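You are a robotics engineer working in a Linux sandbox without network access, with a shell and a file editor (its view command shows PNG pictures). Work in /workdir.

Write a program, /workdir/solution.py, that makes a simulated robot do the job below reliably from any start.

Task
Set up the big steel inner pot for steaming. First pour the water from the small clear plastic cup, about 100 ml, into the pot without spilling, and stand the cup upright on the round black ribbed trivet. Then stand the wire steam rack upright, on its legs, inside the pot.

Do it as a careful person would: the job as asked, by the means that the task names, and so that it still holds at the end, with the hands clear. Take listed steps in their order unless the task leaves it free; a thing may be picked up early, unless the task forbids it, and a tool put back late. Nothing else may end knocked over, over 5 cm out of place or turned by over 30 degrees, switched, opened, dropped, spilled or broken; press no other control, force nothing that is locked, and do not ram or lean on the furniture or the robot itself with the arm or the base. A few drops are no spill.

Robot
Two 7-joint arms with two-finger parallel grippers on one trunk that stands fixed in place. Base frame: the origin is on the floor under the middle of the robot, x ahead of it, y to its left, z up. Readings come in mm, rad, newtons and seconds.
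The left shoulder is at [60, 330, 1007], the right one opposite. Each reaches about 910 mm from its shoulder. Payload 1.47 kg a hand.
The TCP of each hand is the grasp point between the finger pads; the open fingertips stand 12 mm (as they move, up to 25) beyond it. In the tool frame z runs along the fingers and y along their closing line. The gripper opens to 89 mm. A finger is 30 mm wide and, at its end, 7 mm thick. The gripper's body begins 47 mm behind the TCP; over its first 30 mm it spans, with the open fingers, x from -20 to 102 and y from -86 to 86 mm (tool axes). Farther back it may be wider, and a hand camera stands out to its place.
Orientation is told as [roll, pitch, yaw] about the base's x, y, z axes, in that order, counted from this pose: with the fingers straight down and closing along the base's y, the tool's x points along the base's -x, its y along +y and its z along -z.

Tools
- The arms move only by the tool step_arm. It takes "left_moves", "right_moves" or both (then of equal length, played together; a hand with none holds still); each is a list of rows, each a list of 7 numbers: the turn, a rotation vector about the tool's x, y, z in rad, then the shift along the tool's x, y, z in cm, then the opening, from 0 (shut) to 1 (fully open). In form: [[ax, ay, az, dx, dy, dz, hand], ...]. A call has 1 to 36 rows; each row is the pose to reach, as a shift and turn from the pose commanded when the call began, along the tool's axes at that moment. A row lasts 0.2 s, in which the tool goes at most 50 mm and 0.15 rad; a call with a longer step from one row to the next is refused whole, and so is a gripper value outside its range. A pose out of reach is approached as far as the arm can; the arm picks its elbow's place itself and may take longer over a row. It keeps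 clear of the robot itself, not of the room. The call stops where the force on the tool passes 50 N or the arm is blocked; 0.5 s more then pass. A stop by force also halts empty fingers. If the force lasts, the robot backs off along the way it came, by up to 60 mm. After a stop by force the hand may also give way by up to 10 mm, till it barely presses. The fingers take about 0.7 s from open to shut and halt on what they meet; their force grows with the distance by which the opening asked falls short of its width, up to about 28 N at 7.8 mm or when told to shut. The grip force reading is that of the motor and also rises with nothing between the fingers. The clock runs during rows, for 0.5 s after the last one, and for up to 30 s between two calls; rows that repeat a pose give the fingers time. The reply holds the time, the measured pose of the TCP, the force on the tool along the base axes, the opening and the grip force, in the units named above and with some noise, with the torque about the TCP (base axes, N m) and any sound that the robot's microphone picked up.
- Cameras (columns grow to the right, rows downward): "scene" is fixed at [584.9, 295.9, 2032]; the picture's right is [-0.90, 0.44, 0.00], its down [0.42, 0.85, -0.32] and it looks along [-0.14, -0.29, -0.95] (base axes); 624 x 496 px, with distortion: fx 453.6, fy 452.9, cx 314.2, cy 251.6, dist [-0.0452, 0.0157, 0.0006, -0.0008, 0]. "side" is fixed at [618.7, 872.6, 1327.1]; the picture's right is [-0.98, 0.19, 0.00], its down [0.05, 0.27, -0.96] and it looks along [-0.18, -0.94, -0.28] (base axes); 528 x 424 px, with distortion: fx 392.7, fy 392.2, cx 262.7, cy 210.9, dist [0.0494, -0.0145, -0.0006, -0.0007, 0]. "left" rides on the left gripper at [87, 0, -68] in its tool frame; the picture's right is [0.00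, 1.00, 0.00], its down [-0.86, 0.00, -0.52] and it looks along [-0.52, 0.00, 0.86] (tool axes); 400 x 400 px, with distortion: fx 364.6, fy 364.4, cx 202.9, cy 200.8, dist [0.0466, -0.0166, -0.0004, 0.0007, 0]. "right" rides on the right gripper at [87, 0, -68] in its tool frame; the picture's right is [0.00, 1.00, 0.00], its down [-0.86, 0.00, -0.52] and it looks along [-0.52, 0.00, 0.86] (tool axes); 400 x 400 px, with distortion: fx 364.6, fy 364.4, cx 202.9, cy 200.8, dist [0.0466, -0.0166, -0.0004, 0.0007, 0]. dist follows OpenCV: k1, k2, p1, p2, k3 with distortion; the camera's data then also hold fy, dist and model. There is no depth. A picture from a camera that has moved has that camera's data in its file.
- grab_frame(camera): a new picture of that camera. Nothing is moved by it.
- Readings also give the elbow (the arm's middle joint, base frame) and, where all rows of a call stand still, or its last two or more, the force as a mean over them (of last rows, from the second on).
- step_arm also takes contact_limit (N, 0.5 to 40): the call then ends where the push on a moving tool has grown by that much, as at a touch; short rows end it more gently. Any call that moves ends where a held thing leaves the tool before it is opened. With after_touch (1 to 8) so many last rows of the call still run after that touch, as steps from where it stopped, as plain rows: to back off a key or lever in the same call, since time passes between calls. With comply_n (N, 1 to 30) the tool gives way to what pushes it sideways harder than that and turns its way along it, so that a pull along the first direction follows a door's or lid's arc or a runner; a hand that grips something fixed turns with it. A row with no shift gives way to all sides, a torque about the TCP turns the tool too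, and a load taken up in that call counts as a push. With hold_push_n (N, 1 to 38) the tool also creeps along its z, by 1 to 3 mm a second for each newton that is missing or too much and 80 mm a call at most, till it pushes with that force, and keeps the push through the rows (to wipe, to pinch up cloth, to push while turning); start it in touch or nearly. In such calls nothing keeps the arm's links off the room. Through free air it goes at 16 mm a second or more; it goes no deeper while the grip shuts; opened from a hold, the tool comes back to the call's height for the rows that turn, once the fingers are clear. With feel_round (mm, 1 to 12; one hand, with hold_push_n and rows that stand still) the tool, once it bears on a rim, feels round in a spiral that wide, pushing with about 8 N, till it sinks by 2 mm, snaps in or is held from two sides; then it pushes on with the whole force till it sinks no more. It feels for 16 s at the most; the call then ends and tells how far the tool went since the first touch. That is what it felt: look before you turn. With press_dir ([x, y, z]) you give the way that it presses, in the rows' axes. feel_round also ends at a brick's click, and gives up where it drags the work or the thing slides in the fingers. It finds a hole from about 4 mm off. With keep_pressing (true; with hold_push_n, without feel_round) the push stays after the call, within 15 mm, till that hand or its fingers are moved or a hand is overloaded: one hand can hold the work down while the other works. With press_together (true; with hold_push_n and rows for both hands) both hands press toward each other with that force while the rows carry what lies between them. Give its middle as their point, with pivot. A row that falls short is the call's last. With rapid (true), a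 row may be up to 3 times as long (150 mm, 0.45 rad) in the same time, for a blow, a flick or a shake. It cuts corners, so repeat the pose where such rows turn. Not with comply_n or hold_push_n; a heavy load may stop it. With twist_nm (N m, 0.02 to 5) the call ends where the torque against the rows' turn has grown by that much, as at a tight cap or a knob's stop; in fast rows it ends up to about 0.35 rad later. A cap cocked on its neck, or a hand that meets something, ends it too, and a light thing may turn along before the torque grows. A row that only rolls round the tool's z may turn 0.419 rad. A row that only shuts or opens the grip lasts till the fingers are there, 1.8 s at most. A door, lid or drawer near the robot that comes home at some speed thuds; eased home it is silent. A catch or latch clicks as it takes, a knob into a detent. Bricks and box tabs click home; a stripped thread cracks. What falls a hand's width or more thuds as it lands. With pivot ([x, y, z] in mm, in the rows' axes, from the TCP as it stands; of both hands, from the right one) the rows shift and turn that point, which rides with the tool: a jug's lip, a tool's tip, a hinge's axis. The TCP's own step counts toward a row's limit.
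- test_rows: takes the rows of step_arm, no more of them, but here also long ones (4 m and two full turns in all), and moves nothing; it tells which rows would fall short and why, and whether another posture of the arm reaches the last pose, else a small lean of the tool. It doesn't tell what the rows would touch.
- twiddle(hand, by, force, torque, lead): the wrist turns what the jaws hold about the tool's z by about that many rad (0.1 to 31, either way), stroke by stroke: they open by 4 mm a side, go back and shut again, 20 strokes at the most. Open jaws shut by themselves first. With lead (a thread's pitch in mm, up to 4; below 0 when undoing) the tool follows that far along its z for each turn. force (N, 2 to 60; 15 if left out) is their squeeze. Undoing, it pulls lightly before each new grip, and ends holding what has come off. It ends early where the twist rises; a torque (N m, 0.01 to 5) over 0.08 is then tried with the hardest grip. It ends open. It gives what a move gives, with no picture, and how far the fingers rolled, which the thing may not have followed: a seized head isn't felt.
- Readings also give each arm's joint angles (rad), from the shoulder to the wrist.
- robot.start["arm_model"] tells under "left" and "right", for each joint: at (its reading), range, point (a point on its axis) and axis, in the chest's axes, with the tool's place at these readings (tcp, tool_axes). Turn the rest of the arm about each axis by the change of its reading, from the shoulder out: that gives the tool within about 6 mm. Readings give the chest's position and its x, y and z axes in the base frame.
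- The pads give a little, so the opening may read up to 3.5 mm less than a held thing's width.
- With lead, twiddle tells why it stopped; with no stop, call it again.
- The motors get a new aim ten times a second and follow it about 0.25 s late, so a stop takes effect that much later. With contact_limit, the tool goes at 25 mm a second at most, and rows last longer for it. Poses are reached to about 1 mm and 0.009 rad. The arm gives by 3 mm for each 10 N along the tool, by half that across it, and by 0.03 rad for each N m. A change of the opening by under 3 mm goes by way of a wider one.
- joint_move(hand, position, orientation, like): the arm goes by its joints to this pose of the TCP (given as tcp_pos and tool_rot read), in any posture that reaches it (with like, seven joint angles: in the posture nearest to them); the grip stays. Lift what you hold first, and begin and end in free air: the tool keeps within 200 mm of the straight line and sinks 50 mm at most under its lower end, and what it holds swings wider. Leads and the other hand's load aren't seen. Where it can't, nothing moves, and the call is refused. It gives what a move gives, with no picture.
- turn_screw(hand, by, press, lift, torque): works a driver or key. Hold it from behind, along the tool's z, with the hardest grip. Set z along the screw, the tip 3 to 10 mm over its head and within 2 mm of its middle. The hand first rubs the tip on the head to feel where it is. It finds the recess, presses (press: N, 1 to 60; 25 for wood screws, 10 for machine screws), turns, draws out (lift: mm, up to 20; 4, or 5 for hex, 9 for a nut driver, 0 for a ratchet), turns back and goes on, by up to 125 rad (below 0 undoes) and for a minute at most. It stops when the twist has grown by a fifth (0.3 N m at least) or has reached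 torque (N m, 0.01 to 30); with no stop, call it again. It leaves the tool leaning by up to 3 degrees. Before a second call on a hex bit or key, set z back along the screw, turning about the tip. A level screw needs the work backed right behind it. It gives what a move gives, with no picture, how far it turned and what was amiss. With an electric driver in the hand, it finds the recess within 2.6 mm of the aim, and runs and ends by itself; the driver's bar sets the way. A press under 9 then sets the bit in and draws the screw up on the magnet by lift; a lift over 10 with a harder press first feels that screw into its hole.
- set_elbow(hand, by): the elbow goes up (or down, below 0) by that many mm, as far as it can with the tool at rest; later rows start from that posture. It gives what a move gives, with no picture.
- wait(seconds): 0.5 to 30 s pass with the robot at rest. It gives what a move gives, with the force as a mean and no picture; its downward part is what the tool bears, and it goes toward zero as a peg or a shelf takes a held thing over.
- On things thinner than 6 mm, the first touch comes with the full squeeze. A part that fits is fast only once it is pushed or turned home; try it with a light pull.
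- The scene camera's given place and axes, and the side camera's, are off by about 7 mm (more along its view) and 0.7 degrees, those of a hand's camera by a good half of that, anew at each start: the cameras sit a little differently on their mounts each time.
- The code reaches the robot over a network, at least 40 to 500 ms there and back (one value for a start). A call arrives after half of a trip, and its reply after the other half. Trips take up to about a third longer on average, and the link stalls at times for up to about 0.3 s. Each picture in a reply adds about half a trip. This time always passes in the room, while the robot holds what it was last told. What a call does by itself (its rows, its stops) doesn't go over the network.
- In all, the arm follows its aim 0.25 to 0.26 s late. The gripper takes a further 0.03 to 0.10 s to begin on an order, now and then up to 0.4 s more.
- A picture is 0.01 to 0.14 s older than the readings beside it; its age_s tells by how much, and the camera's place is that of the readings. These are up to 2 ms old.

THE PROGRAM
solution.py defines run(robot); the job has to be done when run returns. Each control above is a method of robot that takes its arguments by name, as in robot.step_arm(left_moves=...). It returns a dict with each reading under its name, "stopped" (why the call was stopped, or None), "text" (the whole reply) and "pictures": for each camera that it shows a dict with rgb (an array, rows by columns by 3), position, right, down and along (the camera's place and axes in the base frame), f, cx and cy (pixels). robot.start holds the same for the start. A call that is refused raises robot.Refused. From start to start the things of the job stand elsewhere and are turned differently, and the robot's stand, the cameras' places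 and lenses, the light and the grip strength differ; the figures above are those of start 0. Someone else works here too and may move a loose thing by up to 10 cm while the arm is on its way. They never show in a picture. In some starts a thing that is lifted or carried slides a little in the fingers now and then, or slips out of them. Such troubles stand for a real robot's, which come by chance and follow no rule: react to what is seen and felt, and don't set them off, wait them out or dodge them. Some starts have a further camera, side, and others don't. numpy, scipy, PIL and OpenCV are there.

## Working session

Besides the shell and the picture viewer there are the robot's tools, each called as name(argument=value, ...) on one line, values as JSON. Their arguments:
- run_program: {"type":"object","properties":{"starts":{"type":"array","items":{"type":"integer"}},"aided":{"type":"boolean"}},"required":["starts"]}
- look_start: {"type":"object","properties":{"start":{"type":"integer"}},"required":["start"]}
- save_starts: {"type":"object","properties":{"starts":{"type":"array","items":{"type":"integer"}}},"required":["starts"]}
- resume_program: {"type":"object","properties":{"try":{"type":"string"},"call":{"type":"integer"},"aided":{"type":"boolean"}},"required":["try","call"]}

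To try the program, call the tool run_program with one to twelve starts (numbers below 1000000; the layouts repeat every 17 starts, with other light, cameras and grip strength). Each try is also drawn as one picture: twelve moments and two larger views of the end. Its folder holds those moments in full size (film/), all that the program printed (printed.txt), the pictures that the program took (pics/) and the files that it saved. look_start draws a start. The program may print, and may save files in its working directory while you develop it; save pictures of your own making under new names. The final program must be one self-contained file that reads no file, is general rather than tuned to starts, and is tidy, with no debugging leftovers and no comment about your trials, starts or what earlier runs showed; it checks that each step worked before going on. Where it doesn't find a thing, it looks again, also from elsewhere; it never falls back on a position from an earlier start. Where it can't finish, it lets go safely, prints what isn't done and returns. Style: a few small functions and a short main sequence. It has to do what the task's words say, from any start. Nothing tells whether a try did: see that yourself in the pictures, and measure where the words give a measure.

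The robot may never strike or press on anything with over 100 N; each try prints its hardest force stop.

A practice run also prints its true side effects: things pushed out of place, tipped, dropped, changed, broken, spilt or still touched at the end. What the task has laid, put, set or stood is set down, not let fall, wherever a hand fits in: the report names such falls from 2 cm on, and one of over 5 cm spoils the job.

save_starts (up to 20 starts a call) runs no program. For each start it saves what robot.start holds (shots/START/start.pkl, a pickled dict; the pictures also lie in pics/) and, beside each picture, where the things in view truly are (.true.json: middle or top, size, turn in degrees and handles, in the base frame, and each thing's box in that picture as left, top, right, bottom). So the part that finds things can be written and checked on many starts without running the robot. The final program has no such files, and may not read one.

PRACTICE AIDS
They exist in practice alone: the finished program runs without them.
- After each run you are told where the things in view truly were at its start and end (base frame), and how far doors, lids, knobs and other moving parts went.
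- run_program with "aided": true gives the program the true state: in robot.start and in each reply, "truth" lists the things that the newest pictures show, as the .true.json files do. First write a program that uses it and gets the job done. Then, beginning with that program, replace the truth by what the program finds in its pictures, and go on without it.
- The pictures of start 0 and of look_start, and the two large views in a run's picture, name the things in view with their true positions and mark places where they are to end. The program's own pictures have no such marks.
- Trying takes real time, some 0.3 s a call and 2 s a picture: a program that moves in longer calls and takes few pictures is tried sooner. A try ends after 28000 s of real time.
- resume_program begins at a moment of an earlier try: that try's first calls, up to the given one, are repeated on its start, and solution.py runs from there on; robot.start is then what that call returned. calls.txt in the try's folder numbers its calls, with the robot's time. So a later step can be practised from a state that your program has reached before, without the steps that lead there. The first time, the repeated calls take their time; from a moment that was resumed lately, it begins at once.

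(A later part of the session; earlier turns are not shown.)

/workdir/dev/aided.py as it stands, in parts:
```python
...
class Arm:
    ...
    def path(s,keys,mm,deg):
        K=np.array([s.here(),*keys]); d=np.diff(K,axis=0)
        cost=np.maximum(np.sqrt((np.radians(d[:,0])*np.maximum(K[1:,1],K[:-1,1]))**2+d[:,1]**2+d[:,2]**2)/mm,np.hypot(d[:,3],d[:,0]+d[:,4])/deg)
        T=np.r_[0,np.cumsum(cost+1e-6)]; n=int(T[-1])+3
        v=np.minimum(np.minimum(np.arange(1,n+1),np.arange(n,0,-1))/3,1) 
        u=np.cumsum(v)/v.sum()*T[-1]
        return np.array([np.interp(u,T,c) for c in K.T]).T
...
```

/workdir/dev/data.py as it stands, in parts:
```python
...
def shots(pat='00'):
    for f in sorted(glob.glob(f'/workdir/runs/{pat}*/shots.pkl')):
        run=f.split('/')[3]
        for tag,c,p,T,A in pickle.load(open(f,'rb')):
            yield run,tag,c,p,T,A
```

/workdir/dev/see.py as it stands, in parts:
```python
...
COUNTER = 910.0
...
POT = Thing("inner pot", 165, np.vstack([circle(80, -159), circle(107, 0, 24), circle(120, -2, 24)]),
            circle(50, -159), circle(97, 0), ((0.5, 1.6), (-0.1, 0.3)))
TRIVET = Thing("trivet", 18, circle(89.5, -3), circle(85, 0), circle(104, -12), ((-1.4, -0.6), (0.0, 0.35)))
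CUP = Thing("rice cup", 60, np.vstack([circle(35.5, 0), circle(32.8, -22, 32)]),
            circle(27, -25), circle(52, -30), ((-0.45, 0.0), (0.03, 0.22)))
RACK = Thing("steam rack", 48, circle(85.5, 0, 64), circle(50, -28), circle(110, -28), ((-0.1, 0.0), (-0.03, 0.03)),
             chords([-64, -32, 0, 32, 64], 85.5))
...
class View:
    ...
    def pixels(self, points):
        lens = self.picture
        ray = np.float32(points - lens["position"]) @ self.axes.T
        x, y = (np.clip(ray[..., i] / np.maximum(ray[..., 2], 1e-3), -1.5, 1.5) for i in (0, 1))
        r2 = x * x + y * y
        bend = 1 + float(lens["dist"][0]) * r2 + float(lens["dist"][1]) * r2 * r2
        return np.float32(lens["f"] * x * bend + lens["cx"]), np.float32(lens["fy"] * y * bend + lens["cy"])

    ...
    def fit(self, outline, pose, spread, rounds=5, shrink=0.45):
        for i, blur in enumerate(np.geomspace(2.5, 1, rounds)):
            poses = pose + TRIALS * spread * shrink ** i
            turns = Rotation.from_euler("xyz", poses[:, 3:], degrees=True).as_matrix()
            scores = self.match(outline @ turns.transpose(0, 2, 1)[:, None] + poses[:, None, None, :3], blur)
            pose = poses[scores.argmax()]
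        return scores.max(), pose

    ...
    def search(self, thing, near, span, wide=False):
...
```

```bash
cd /workdir; cat dev/see.py; cat dev/data.py; cat dev/hand_t.py; cat dev/vis.py; cat dev/sheet.py; nproc
```

```text
from dataclasses import dataclass

import cv2
import numpy as np
from scipy.ndimage import maximum_filter
from scipy.spatial.transform import Rotation
from scipy.stats import qmc

COUNTER = 910.0


def circle(radius, height, count=48):
    """Short pieces of a level circle, each as its two ends."""
    turn = np.linspace(0, 2 * np.pi, count, endpoint=False)[:, None] + [-0.01, 0.01]
    return np.stack([radius * np.cos(turn), radius * np.sin(turn), height + 0 * turn], -1)


def chords(offsets, radius, count=14):
    """Short pieces of the parallel chords of a circle."""
    return np.array([[[x - 1, y, 0], [x + 1, y, 0]] for y in offsets
                     for x in np.linspace(-0.9, 0.9, count) * np.sqrt(radius ** 2 - y ** 2)])


@dataclass(eq=False)
class Thing:
    name: str
    height: float
    rings: np.ndarray
    patch: np.ndarray
    border: np.ndarray
    tone: tuple
    wires: np.ndarray = None


POT = Thing("inner pot", 165, np.vstack([circle(80, -159), circle(107, 0, 24), circle(120, -2, 24)]),
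            circle(50, -159), circle(97, 0), ((0.5, 1.6), (-0.1, 0.3)))
TRIVET = Thing("trivet", 18, circle(89.5, -3), circle(85, 0), circle(104, -12), ((-1.4, -0.6), (0.0, 0.35)))
CUP = Thing("rice cup", 60, np.vstack([circle(35.5, 0), circle(32.8, -22, 32)]),
            circle(27, -25), circle(52, -30), ((-0.45, 0.0), (0.03, 0.22)))
RACK = Thing("steam rack", 48, circle(85.5, 0, 64), circle(50, -28), circle(110, -28), ((-0.1, 0.0), (-0.03, 0.03)),
             chords([-64, -32, 0, 32, 64], 85.5))
TRIALS = np.vstack([np.zeros(6), qmc.Halton(6, scramble=False).random(600) * 2 - 1])


class View:
    def __init__(self, picture):
        self.picture = picture
        self.axes = np.float32([picture["right"], picture["down"], picture["along"]])
        self.rgb = np.float32(picture["rgb"])
        image = cv2.GaussianBlur(np.log(self.rgb + 30), (0, 0), 0.7)
        slope = cv2.Sobel(image, -1, 1, 0) + 1j * cv2.Sobel(image, -1, 0, 1)
        power = (abs(slope) ** 2).sum(2)
        edges = (slope ** 2).sum(2) / (power + 4 * np.quantile(power, 0.4) + 1e-6)
        self.edges = np.float32(np.dstack([edges.real, edges.imag, np.ones_like(power)]))

    def pixels(self, points):
        lens = self.picture
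        ray = np.float32(points - lens["position"]) @ self.axes.T
        x, y = (np.clip(ray[..., i] / np.maximum(ray[..., 2], 1e-3), -1.5, 1.5) for i in (0, 1))
        r2 = x * x + y * y
        bend = 1 + float(lens["dist"][0]) * r2 + float(lens["dist"][1]) * r2 * r2
        return np.float32(lens["f"] * x * bend + lens["cx"]), np.float32(lens["fy"] * y * bend + lens["cy"])

    def match(self, outlines, blur):
        u, v = self.pixels(outlines)
        du, dv = u[..., 1] - u[..., 0], v[..., 1] - v[..., 0]
        found = cv2.remap(cv2.GaussianBlur(self.edges, (0, 0), blur), u[..., 0] + du / 2, v[..., 0] + dv / 2, cv2.INTER_LINEAR)
        along = (found[..., 0] * (dv * dv - du * du) - found[..., 1] * 2 * du * dv) / (du * du + dv * dv + 1e-9)
        return along.sum(1) / np.maximum(found[..., 2].sum(1), 0.5 * along.shape[1])

    def fit(self, outline, pose, spread, rounds=5, shrink=0.45):
        for i, blur in enumerate(np.geomspace(2.5, 1, rounds)):
            poses = pose + TRIALS * spread * shrink ** i
            turns = Rotation.from_euler("xyz", poses[:, 3:], degrees=True).as_matrix()
            scores = self.match(outline @ turns.transpose(0, 2, 1)[:, None] + poses[:, None, None, :3], blur)
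            pose = poses[scores.argmax()]
        return scores.max(), pose

    def odd_colour(self, thing, top):
        patch, border = (np.log(5 + np.median(cv2.remap(self.rgb, *self.pixels(ring + top), cv2.INTER_LINEAR), (0, 1)))
                         for ring in (thing.patch, thing.border))
        ratio = patch - border
        tone = np.array([ratio.mean(), ratio[2] - ratio[0]])
        return abs(tone - np.clip(tone, *np.transpose(thing.tone))) @ [2, 4]

    def search(self, thing, near, span, wide=False):
        size = np.linalg.norm(near - self.picture["position"]) / self.picture["f"]
        step = np.clip(2 * size, 2, 4.5)
        line = np.arange(-span, span, step)
        grid = np.stack(np.meshgrid(line, line, [0]), -1)[:, :, 0] + near
        scores = np.array([self.match(thing.rings + row[:, None, None], max(1, 0.6 * step / size)) for row in grid])
        peaks = (scores == maximum_filter(scores, 9)) & (scores > 0.05)
        tops, scores = grid[peaks], scores[peaks]
        odd = np.array([self.odd_colour(thing, top) if wide else 0 for top in tops])
        outline = thing.rings if thing.wires is None else np.vstack([thing.rings, thing.wires])
        out = []
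        for i in np.argsort(odd - scores)[:5]:
            score, pose = self.fit(outline, np.r_[tops[i], 0, 0, 0], [step, step, 0, 0, 0, 0 if thing.wires is None else 90])
            out.append((score - odd[i], pose))
        return sorted(out, key=lambda x: -x[0])
import pickle,glob,numpy as np
def shots(pat='00'):
    for f in sorted(glob.glob(f'/workdir/runs/{pat}*/shots.pkl')):
        run=f.split('/')[3]
        for tag,c,p,T,A in pickle.load(open(f,'rb')):
            yield run,tag,c,p,T,A
import sys,time; sys.path.insert(0,'dev')
from see import *; from data import *
tags={'cup1':CUP,'cup2':CUP,'cup3':CUP,'cup4':CUP,'pour0':POT,'pour1':POT,'triv0':TRIVET,'triv1':TRIVET,'rack1':RACK,'rack2':RACK,'rack3':RACK,'rack4':RACK,'pot0':POT,'pot1':POT,'pot4':POT}
res={t:[] for t in tags}; rng=np.random.default_rng(0)
for run,tag,c,p,T,A in shots('00'):
    if c not in A or tag not in tags: continue
    th=tags[tag]; t=T[th.name]; true=np.array([*t['centre'][:2],COUNTER+th.height]); t0=time.time()
    out=View(p).search(th,true+[*rng.uniform(-20,20,2),0],130)
    d=[np.linalg.norm(q[:2]-true[:2]) for s,q in out]
    good=[(s,q) for (s,q),e in zip(out,d) if e<15]; bad=[s for (s,q),e in zip(out,d) if e>=15]
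    R=A[c][0][1]; yv=R[:,1]; xv=np.cross(yv,[0,0,-1.])
    if not good or (bad and bad[0]>good[0][0]): print('  wrong',run,tag,good[:1],bad[:1])
    if good:
        s,q=good[0]; e=q[:3]-true
        res[tag].append((s,bad[0] if bad else 0,e@xv,e@yv,(q[5]-t['yaw']+90)%180-90 if th is RACK else 0,time.time()-t0))
np.set_printoptions(precision=2,suppress=True,linewidth=170)
for t,r in res.items():
    r=np.array(r); print(t,len(r),'score min %.2f med %.2f false max %.2f'%(r[:,0].min(),np.median(r[:,0]),r[:,1].max()),'mean',r[:,2:5].mean(0),'sd',r[:,2:5].std(0),'max',abs(r[:,2:5]).max(0),'%.1fs'%r[:,5].mean())
import numpy as np, cv2, json, pickle
def load(path):
    c=json.load(open(path+'.json')); c={k:(np.array(v) if isinstance(v,list) else v) for k,v in c.items()}
    c['rgb']=cv2.imread(path+'.png')[:,:,::-1].copy(); return c
def project(c,P):
    P=np.asarray(P,float); d=P-c['position']
    z=d@c['along']; x=d@c['right']/z; y=d@c['down']/z
    k1,k2,p1,p2,k3=c['dist']; r2=x*x+y*y; g=1+k1*r2+k2*r2*r2
    return np.stack([c['f']*(x*g+2*p1*x*y+p2*(r2+2*x*x))+c['cx'], c['fy']*(y*g+p1*(r2+2*y*y)+2*p2*x*y)+c['cy']],-1)
def plane(c,o,u,v,nu,nv,s):
    a,b=np.meshgrid(np.arange(*nu,s),np.arange(*nv,s))
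    P=np.array(o)+a[...,None]*np.array(u)+b[...,None]*np.array(v)
    m=project(c,P).astype(np.float32)
    return cv2.remap(c['rgb'],m[...,0],m[...,1],cv2.INTER_CUBIC)[:,:,::-1].copy()
def grid(im,nu,nv,s,step=20):
    for a in range(nu[0],nu[1],step):
        x=int((a-nu[0])/s); im[::4,x]=(0,0,255); cv2.putText(im,str(a),(x,12),0,.35,(255,0,0))
    for b in range(nv[0],nv[1],step):
        y=int((b-nv[0])/s); im[y,::4]=(0,0,255); cv2.putText(im,str(b),(0,y+10),0,.35,(255,0,0))
    return im
import pickle,sys,cv2,numpy as np,glob
S=pickle.load(open(glob.glob(f'runs/{sys.argv[1]}*/shots.pkl')[0],'rb'))
sel=sys.argv[2] if len(sys.argv)>2 else 'hand'
tags=sys.argv[3:]
ims=[]
for tag,c,p,T,A in S:
    if sel!='all' and (c in('left','right'))!=(sel=='hand'): continue
    if tags and not any(tag.startswith(t) for t in tags): continue
    m=p['rgb'][:,:,::-1]; m=cv2.resize(m,(320,320) if sel=='hand' else (480,380),interpolation=cv2.INTER_AREA).copy()
    cv2.putText(m,tag,(3,18),0,.6,(0,0,255),2); ims.append(m)
n=6 if sel=='hand' else 4
while len(ims)%n: ims.append(ims[0]*0)
cv2.imwrite('/tmp/a.png',np.vstack([np.hstack(ims[i:i+n]) for i in range(0,len(ims),n)]))
2
```

```bash
cd /workdir; python3 dev/sheet.py 003 hand; cp /tmp/a.png /tmp/b.png; python3 dev/sheet.py 003 fixed; ls runs/003_start0 runs/003_start0/film; ls shots/0 shots/0/pics; cat shots/0/pics/000_scene.true.json | head -c 2500
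```

```text
runs/003_start0:
calls.txt
film
film.png
pics
printed.txt
shots.pkl
solution.py

runs/003_start0/film:
00_0s.png
01_19s.png
02_32s.png
03_47s.png
04_61s.png
05_76s.png
06_86s.png
07_103s.png
08_118s.png
09_138s.png
10_152s.png
11_164s.png
shots/0:
pics
start.pkl

shots/0/pics:
000_left.json
000_left.png
000_left.true.json
000_right.json
000_right.png
000_right.true.json
000_scene.json
000_scene.png
000_scene.true.json
000_side.json
000_side.png
000_side.true.json
{"time_s": 0.0, "things": [{"name": "rice cup", "centre": [446.0, 200.0, 940.0], "size": [73.0, 71.0, 60.0], "yaw": 62.0, "tilt": 0, "foot_top_z": [910.0, 970.0], "box": [334, 316, 365, 348]}, {"name": "inner pot", "centre": [650.0, 20.0, 992.0], "size": [242.0, 242.0, 165.0], "yaw": -90.0, "tilt": 0, "foot_top_z": [910.0, 1075.0], "box": [176, 241, 287, 352]}, {"name": "trivet", "centre": [670.0, 290.0, 919.0], "size": [180.0, 180.0, 18.0], "yaw": -90.0, "tilt": 0, "foot_top_z": [910.0, 928.0], "box": [243, 372, 321, 454]}, {"name": "steam rack", "centre": [465.0, -321.0, 935.0], "size": [180.0, 180.0, 50.0], "yaw": 127.0, "tilt": 0, "foot_top_z": [910.0, 960.0], "box": [218, 134, 285, 200]}, {"name": "inner pot", "top": [650.0, 20.0, 914.0], "size": [149.0, 149.0], "yaw": -90.0}]}
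```

View /tmp/b.png

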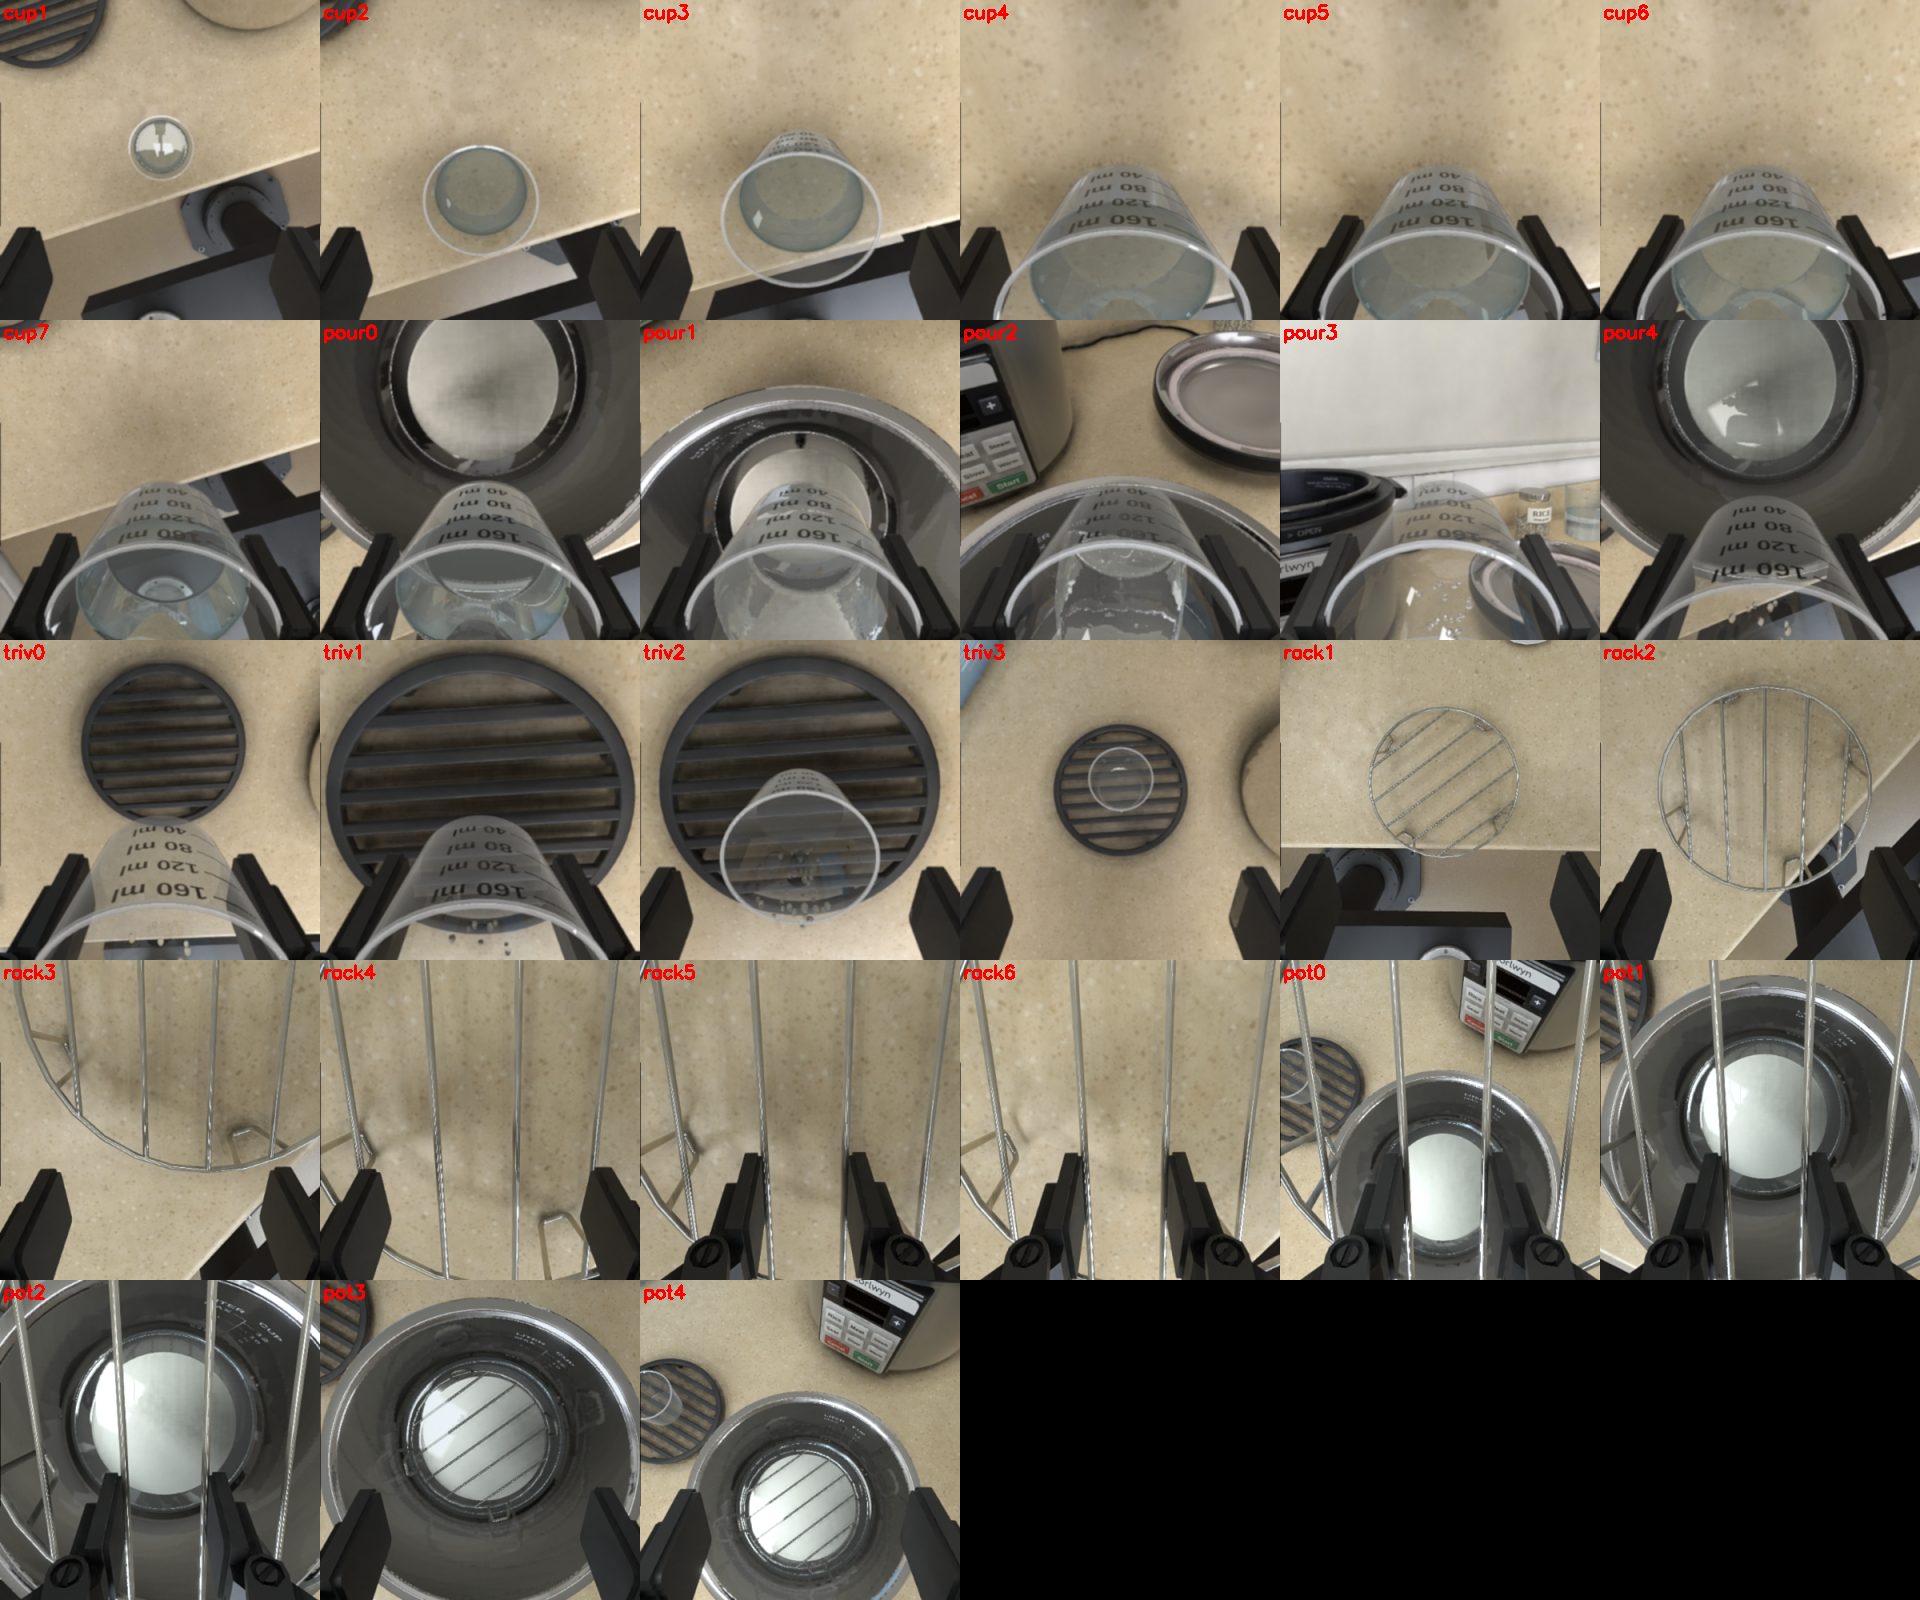

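View /tmp/a.png

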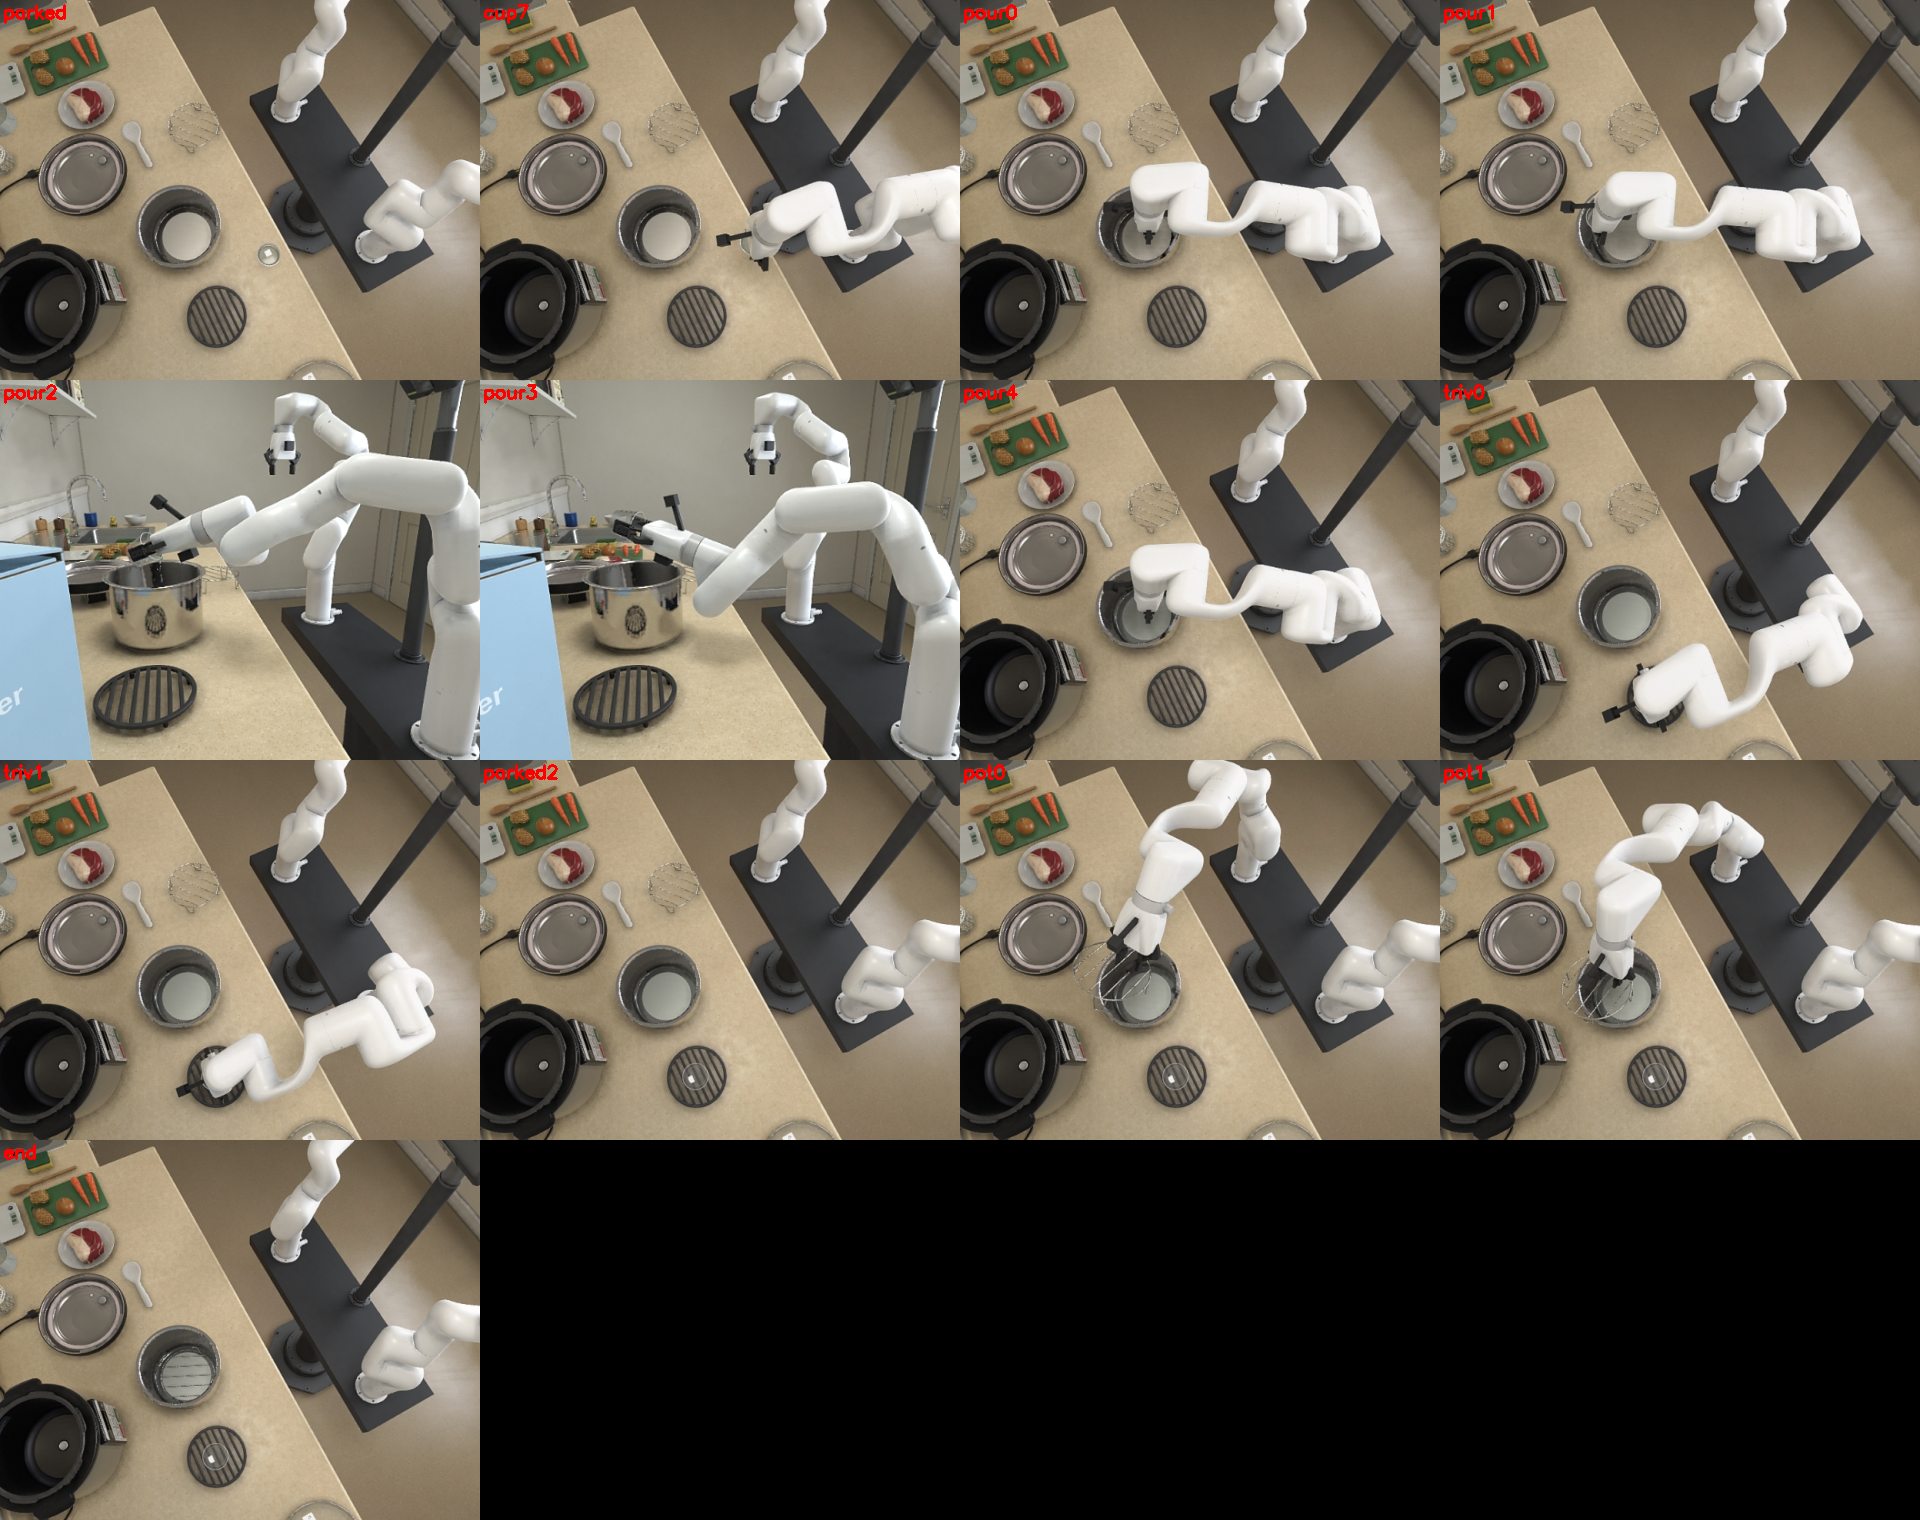

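```bash
cd /workdir; cat > dev/fing.py <<'E'
import sys; sys.path.insert(0,'dev')
from see import *; from data import *
ims=[]
for run,tag,c,p,T,A in shots('00'):
    if c not in A or tag not in('cup3','rack3'): continue
    (pos,R),w=A[c]; v=View(p)
    m=cv2.resize(p['rgb'][240:,:,::-1],None,fx=2,fy=2,interpolation=cv2.INTER_CUBIC); m=(255*(m/255.)**.6).astype(np.uint8)
    for s in(-1,1):
        P=np.array([[15,w/2+7,-15],[15,w/2+7,12],[15,w/2,12],[-15,w/2,12],[-15,w/2,-20]])*[1,s,1]
        u,vv=v.pixels(P@R.T+pos)
        cv2.polylines(m,[np.int32(np.c_[u*2+.5,(vv-240)*2+.5])],False,(0,0,255),1)
    cv2.putText(m,f'{run} {tag} {w}',(200,18),0,.6,(0,0,255),2); ims.append(m)
cv2.imwrite('/tmp/a.png',np.vstack([np.hstack(ims[i:i+2]) for i in range(0,10,2)]))
E
python3 dev/fing.py
cat > dev/wide_t.py <<'E'
import sys,time,json; sys.path.insert(0,'dev')
from see import *; from data import *
def cases():
    for run,tag,c,p,T,A in shots('00'):
        if tag=='parked': yield run,p,T
for run,p,T in cases():
    v=View(p); line=run
    t0=time.time()
    for th in (POT,TRIVET,CUP,RACK):
        true=np.array(T[th.name]['centre'][:2])
        out=v.search(th,np.array([450,0,COUNTER+th.height]),800,True)
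        line+=' | '+' '.join(('*' if np.linalg.norm(q[:2]-true)<40 else '')+'%.2f'%s for s,q in out[:3])
    print(line,'%.1f'%(time.time()-t0))
E
python3 dev/wide_t.py
```

```text
003_start0 | *0.84 0.30 0.16 | *0.96 0.34 0.19 | *0.78 0.46 0.40 | 0.35 0.30 0.30 8.1
004_start1 | *0.86 0.20 0.19 | *0.95 0.16 0.16 | *0.83 0.35 0.32 | 0.36 0.34 *0.32 7.7
004_start16 | *0.82 0.15 0.13 | *0.95 0.28 0.10 | *0.67 0.43 0.43 | *0.38 0.32 0.30 7.8
004_start2 | *0.78 0.42 0.15 | *0.85 0.17 0.14 | *0.68 0.41 0.27 | 0.40 *0.32 0.26 7.9
004_start3 | *0.65 0.40 0.22 | *0.90 0.36 0.15 | *0.59 0.44 0.36 | 0.44 0.39 *0.35 8.6
004_start7 | *0.84 0.21 0.11 | *0.96 0.24 0.21 | *0.64 0.47 0.41 | 0.41 0.31 *0.28 7.8
004_start8 | *0.68 0.14 0.13 | *0.96 0.23 0.18 | *0.66 0.31 0.24 | 0.49 *0.48 0.30 9.0
005_start10 | *0.72 0.17 0.14 | *0.93 0.36 0.33 | *0.66 0.50 0.46 | 0.46 *0.38 0.32 10.8
005_start11 | *0.74 0.20 0.19 | *0.93 0.32 0.31 | *0.69 0.49 0.47 | *0.34 0.31 0.26 11.0
005_start12 | *0.72 0.11 0.11 | *0.93 0.33 0.33 | 0.54 *0.52 0.50 | 0.37 0.31 0.30 9.7
005_start13 | *0.69 0.29 0.20 | *0.89 0.44 0.33 | *0.60 0.41 0.37 | *0.35 0.26 0.23 8.7
005_start14 | *0.65 0.27 0.12 | *0.94 0.41 0.27 | *0.72 0.33 0.32 | *0.65 0.31 0.30 12.8
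005_start15 | *0.78 0.13 0.11 | *0.96 0.38 0.34 | *0.64 0.51 0.39 | *0.33 0.32 0.26 8.8
005_start17 | *0.76 0.16 0.13 | *0.95 0.37 0.31 | *0.78 0.47 0.44 | *0.56 0.44 0.36 9.9
005_start18 | *0.81 0.31 0.24 | *0.96 0.32 0.21 | *0.74 0.38 0.37 | *0.35 0.29 0.27 8.9
005_start4 | *0.84 0.28 0.08 | *0.96 0.36 0.35 | *0.80 0.47 0.46 | 0.48 0.33 0.30 9.2
005_start5 | *0.64 0.15 0.08 | *0.94 0.43 0.12 | *0.59 0.41 0.37 | 0.53 0.50 0.45 9.3
005_start6 | *0.68 0.54 0.10 | *0.95 0.29 0.22 | *0.62 0.58 0.40 | 0.50 *0.41 0.36 11.2
005_start9 | *0.87 0.15 0.11 | *0.97 0.33 0.15 | *0.79 0.47 0.42 | 0.35 0.34 *0.34 8.8
```

View /tmp/a.png

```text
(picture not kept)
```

```bash
cd /workdir; cat > dev/fing2.py <<'E'
import sys; sys.path.insert(0,'dev')
from see import *; from data import *
def line(a,b,n):
    a,b=np.array(a,float),np.array(b,float)
    return a+(np.linspace(0.1,0.9,n)[:,None]+[-0.01,0.01])[...,None]*(b-a)
def fingers(w):
    y=w/2
    one=np.vstack([line([15,y+7,0],[15,y+7,12],4),line([15,y+7,12],[15,y+2,12],5),line([13,y,11.5],[-15,y,11.5],10),line([-15,y,12],[-15,y,-15],10)])
    return np.vstack([one,one*[1,-1,1]])
if __name__=='__main__':
  np.set_printoptions(precision=1,suppress=True,linewidth=200)
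  cur=None
  for run,tag,c,p,T,A in shots('00'):
    if c not in A or tag not in('cup1','cup2','cup3','rack1','rack2','rack3','triv3'): continue
    (pos,R),w=A[c]; v=View(p)
    s,q=v.fit(fingers(w)@R.T,np.r_[pos,0,0,0],[12,12,12,0,0,0])
    if run!=cur: print(); print(run,end=' '); cur=run
    print(c[0],'%.2f'%s,R.T@(q[:3]-pos),end=' ')
E
python3 dev/fing2.py
```

```text
003_start0 l 0.86 [-4.3 -0.9 -0.2] l 0.84 [-4.1 -1.7 -0.9] l 0.86 [-4.5 -1.4  0.3] l 0.93 [-3.7 -0.9 -0.8] r 0.77 [-3.2  0.7  6.2] r 0.80 [-3.3  0.9  8.1] r 0.86 [-3.   0.8  8.8] 
004_start1 l 0.82 [ 2.8  2.2 -7.1] l 0.87 [ 2.7  2.4 -7.4] l 0.83 [ 2.9  2.3 -7.6] l 0.89 [ 2.8  2.1 -6.9] r 0.87 [-2.7 -0.7  0.9] r 0.86 [-3.  -0.9  3.3] r 0.85 [-2.4 -1.1  2.9] 
004_start16 l 0.87 [ 1.2  2.7 -6.9] l 0.86 [ 1.2  2.9 -6.7] l 0.88 [ 1.5  3.  -6.6] l 0.85 [ 1.3  2.9 -6.4] r 0.83 [-2.4 -2.   0.6] r 0.84 [-2.3 -1.6  3.2] r 0.85 [-2.1 -1.3  3. ] 
004_start2 l 0.87 [-6.  -2.9  5.6] l 0.88 [-6.  -2.9  5.8] l 0.84 [-5.8 -3.   5.8] l 0.92 [-6.1 -2.8  5. ] l 0.86 [-5.4 -2.6  6.1] l 0.91 [-5.5 -3.5  8.7] l 0.90 [-5.3 -3.2  8.4] 
004_start3 l 0.87 [ 3.3  1.6 -4.5] l 0.90 [ 3.2  1.5 -4.5] l 0.89 [ 3.4  1.6 -3.9] l 0.87 [ 3.7  1.8 -4.5] r 0.91 [ 6.   2.2 -4.6] r 0.85 [ 5.8  2.5 -1.7] r 0.84 [ 5.8  2.1 -1.6] 
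004_start7 l 0.88 [ 3.3 -2.7  0.9] l 0.93 [ 2.9 -2.4  1.1] l 0.94 [ 2.9 -2.6  0.6] l 0.94 [ 3.3 -2.6  1. ] r 0.89 [-1.8  3.6  2.3] r 0.91 [-2.2  3.4  4.7] r 0.91 [-2.2  3.3  5.5] r 0.85 [-2.1  3.1  4.6] 
004_start8 l 0.94 [-5.5 -1.9 -1.9] l 0.89 [-5.5 -1.6 -1.8] l 0.91 [-5.3 -1.6 -1.4] l 0.87 [-5.3 -1.5 -1.7] l 0.84 [-4.7 -0.6 -1.5] l 0.85 [-5.2 -1.2  1.2] l 0.88 [-4.8 -1.6  0.3] 
005_start10 l 0.80 [-3.6 -1.9 -6.3] l 0.82 [-2.9 -1.9 -6.2] l 0.85 [-3.9 -1.9 -6.7] l 0.80 [-3.6 -1.2 -5.8] r 0.86 [-0.6  1.4 -0.1] r 0.81 [-0.9  1.1  3.1] r 0.85 [-0.2  1.3  2.2] 
005_start11 l 0.83 [-1.5  0.2 -4.6] l 0.88 [-1.7  0.6 -5. ] l 0.86 [-1.9  0.2 -4.6] l 0.89 [-1.   0.8 -4.9] r 0.80 [-4.9  1.4  0.9] r 0.79 [-4.3  1.8  3.2] r 0.83 [-4.5  1.6  3.7] 
005_start12 l 0.85 [-0.1  1.3  0.8] l 0.85 [0.1 1.7 1. ] l 0.86 [0.3 1.9 0.6] l 0.85 [0.4 2.6 1.3] r 0.91 [ 2.9 -1.1 -3.7] r 0.87 [ 2.7 -1.5 -0.1] r 0.87 [ 2.4 -1.9 -0.5] 
005_start13 l 0.86 [ 4.7 -3.5 -1.5] l 0.89 [ 4.8 -3.5 -2.2] l 0.89 [ 4.6 -3.4 -1.7] l 0.92 [ 5.  -4.1 -1.8] r 0.85 [ 2.5 -3.7 -5.6] r 0.77 [ 2.5 -3.6 -2.8] r 0.77 [ 2.7 -3.4 -3.6] 
005_start14 l 0.90 [-0.8  3.8 -3.2] l 0.91 [-1.   4.2 -3.3] l 0.92 [-1.   3.7 -3.4] l 0.92 [-1.7  3.8 -2.9] r 0.83 [-2.8  5.2  3.6] r 0.79 [-2.7  5.   7.3] r 0.87 [-2.7  5.4  6.9] 
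005_start15 l 0.83 [ 6.  -2.5 -7.6] l 0.86 [ 5.9 -2.6 -7.6] l 0.82 [ 5.3 -3.  -7.4] l 0.83 [ 5.8 -2.7 -7.2] r 0.81 [ 2.5 -1.8 -4.7] r 0.82 [ 3.  -2.1 -2.5] r 0.83 [ 2.8 -1.8 -3.6] 
005_start17 l 0.80 [ 3.2 -0.2 -6.1] l 0.81 [ 2.7 -0.6 -5.9] l 0.80 [ 2.9 -0.4 -5.7] l 0.81 [ 4.  -0.3 -6.4] r 0.86 [ 0.8  3.2 -2.5] r 0.86 [ 1.3  3.4 -0.3] r 0.86 [ 1.1  3.7 -0.6] 
005_start18 l 0.84 [ 1.5 -3.  -4.1] l 0.89 [ 1.8 -2.7 -5. ] l 0.87 [ 1.8 -2.7 -5.6] l 0.90 [ 1.7 -2.4 -4.1] r 0.86 [-1.3 -1.  -0.7] r 0.91 [-0.9 -0.6  1.1] r 0.87 [-1.1 -0.7  1.2] 
005_start4 l 0.83 [-1.6 -5.6 -7.6] l 0.93 [-1.1 -4.8 -7.8] l 0.93 [-1.2 -5.1 -8. ] l 0.91 [-1.5 -4.6 -7. ] r 0.82 [-0.4  1.3 -2.8] r 0.83 [-0.5  1.1  0.6] r 0.83 [-0.5  1.1  0.3] 
005_start5 l 0.86 [-3.3  0.8 -0.8] l 0.91 [-3.5  0.7 -1. ] l 0.91 [-3.5  0.5 -0.8] l 0.87 [-3.6  0.3 -0.7] r 0.81 [-2.8 -2.2 -4. ] r 0.84 [-3.5 -2.  -0.6] r 0.83 [-3.2 -2.  -1.3] 
005_start6 l 0.92 [ 2.8  3.1 -3.1] l 0.91 [ 2.8  3.2 -2.7] l 0.91 [ 2.9  3.5 -3.3] l 0.93 [ 3.3  3.5 -2.5] r 0.92 [ 0.7  0.5 -1.3] r 0.92 [1.2 0.2 1.3] r 0.88 [0.9 0.6 1. ] 
005_start9 l 0.85 [-3.9 -2.1  3.7] l 0.91 [-3.5 -2.4  3.7] l 0.93 [-3.7 -2.4  3.4] l 0.91 [-3.5 -2.5  3.4] r 0.84 [-2.7  7.  -1.1] r 0.86 [-2.5  7.   1.4] r 0.85 [-2.7  7.1  0.9] 
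```

```bash
cd /workdir; cat > dev/wide_v.py <<'E'
import sys,time,json; sys.path.insert(0,'dev')
from see import *; from data import *
rows=[]
for run,tag,c,p,T,A in shots('00'):
    if tag!='parked': continue
    v=View(p); th=RACK
    true=np.array([*T[th.name]['centre'][:2],958])
    out=v.search(th,np.array([450,0,COUNTER+th.height]),800,True)
    ims=[]
    for s,q in [(0,true)]+out[:3]:
        u,w=v.pixels(q[:3])
        m=cv2.resize(cv2.getRectSubPix(p['rgb'],(110,110),(float(u),float(w))),None,fx=2,fy=2,interpolation=cv2.INTER_CUBIC)[:,:,::-1].copy()
        cv2.putText(m,'%s %.2f %d %d'%(run[9:],s,q[0],q[1]),(2,14),0,.5,(0,0,255),1); ims.append(m)
    rows.append(np.hstack(ims))
rows.append(rows[0]*0)
cv2.imwrite('/tmp/a.png',np.hstack([np.vstack(rows[:10]),np.vstack(rows[10:])]))
E
python3 dev/wide_v.py
```

```text
(no output)
```

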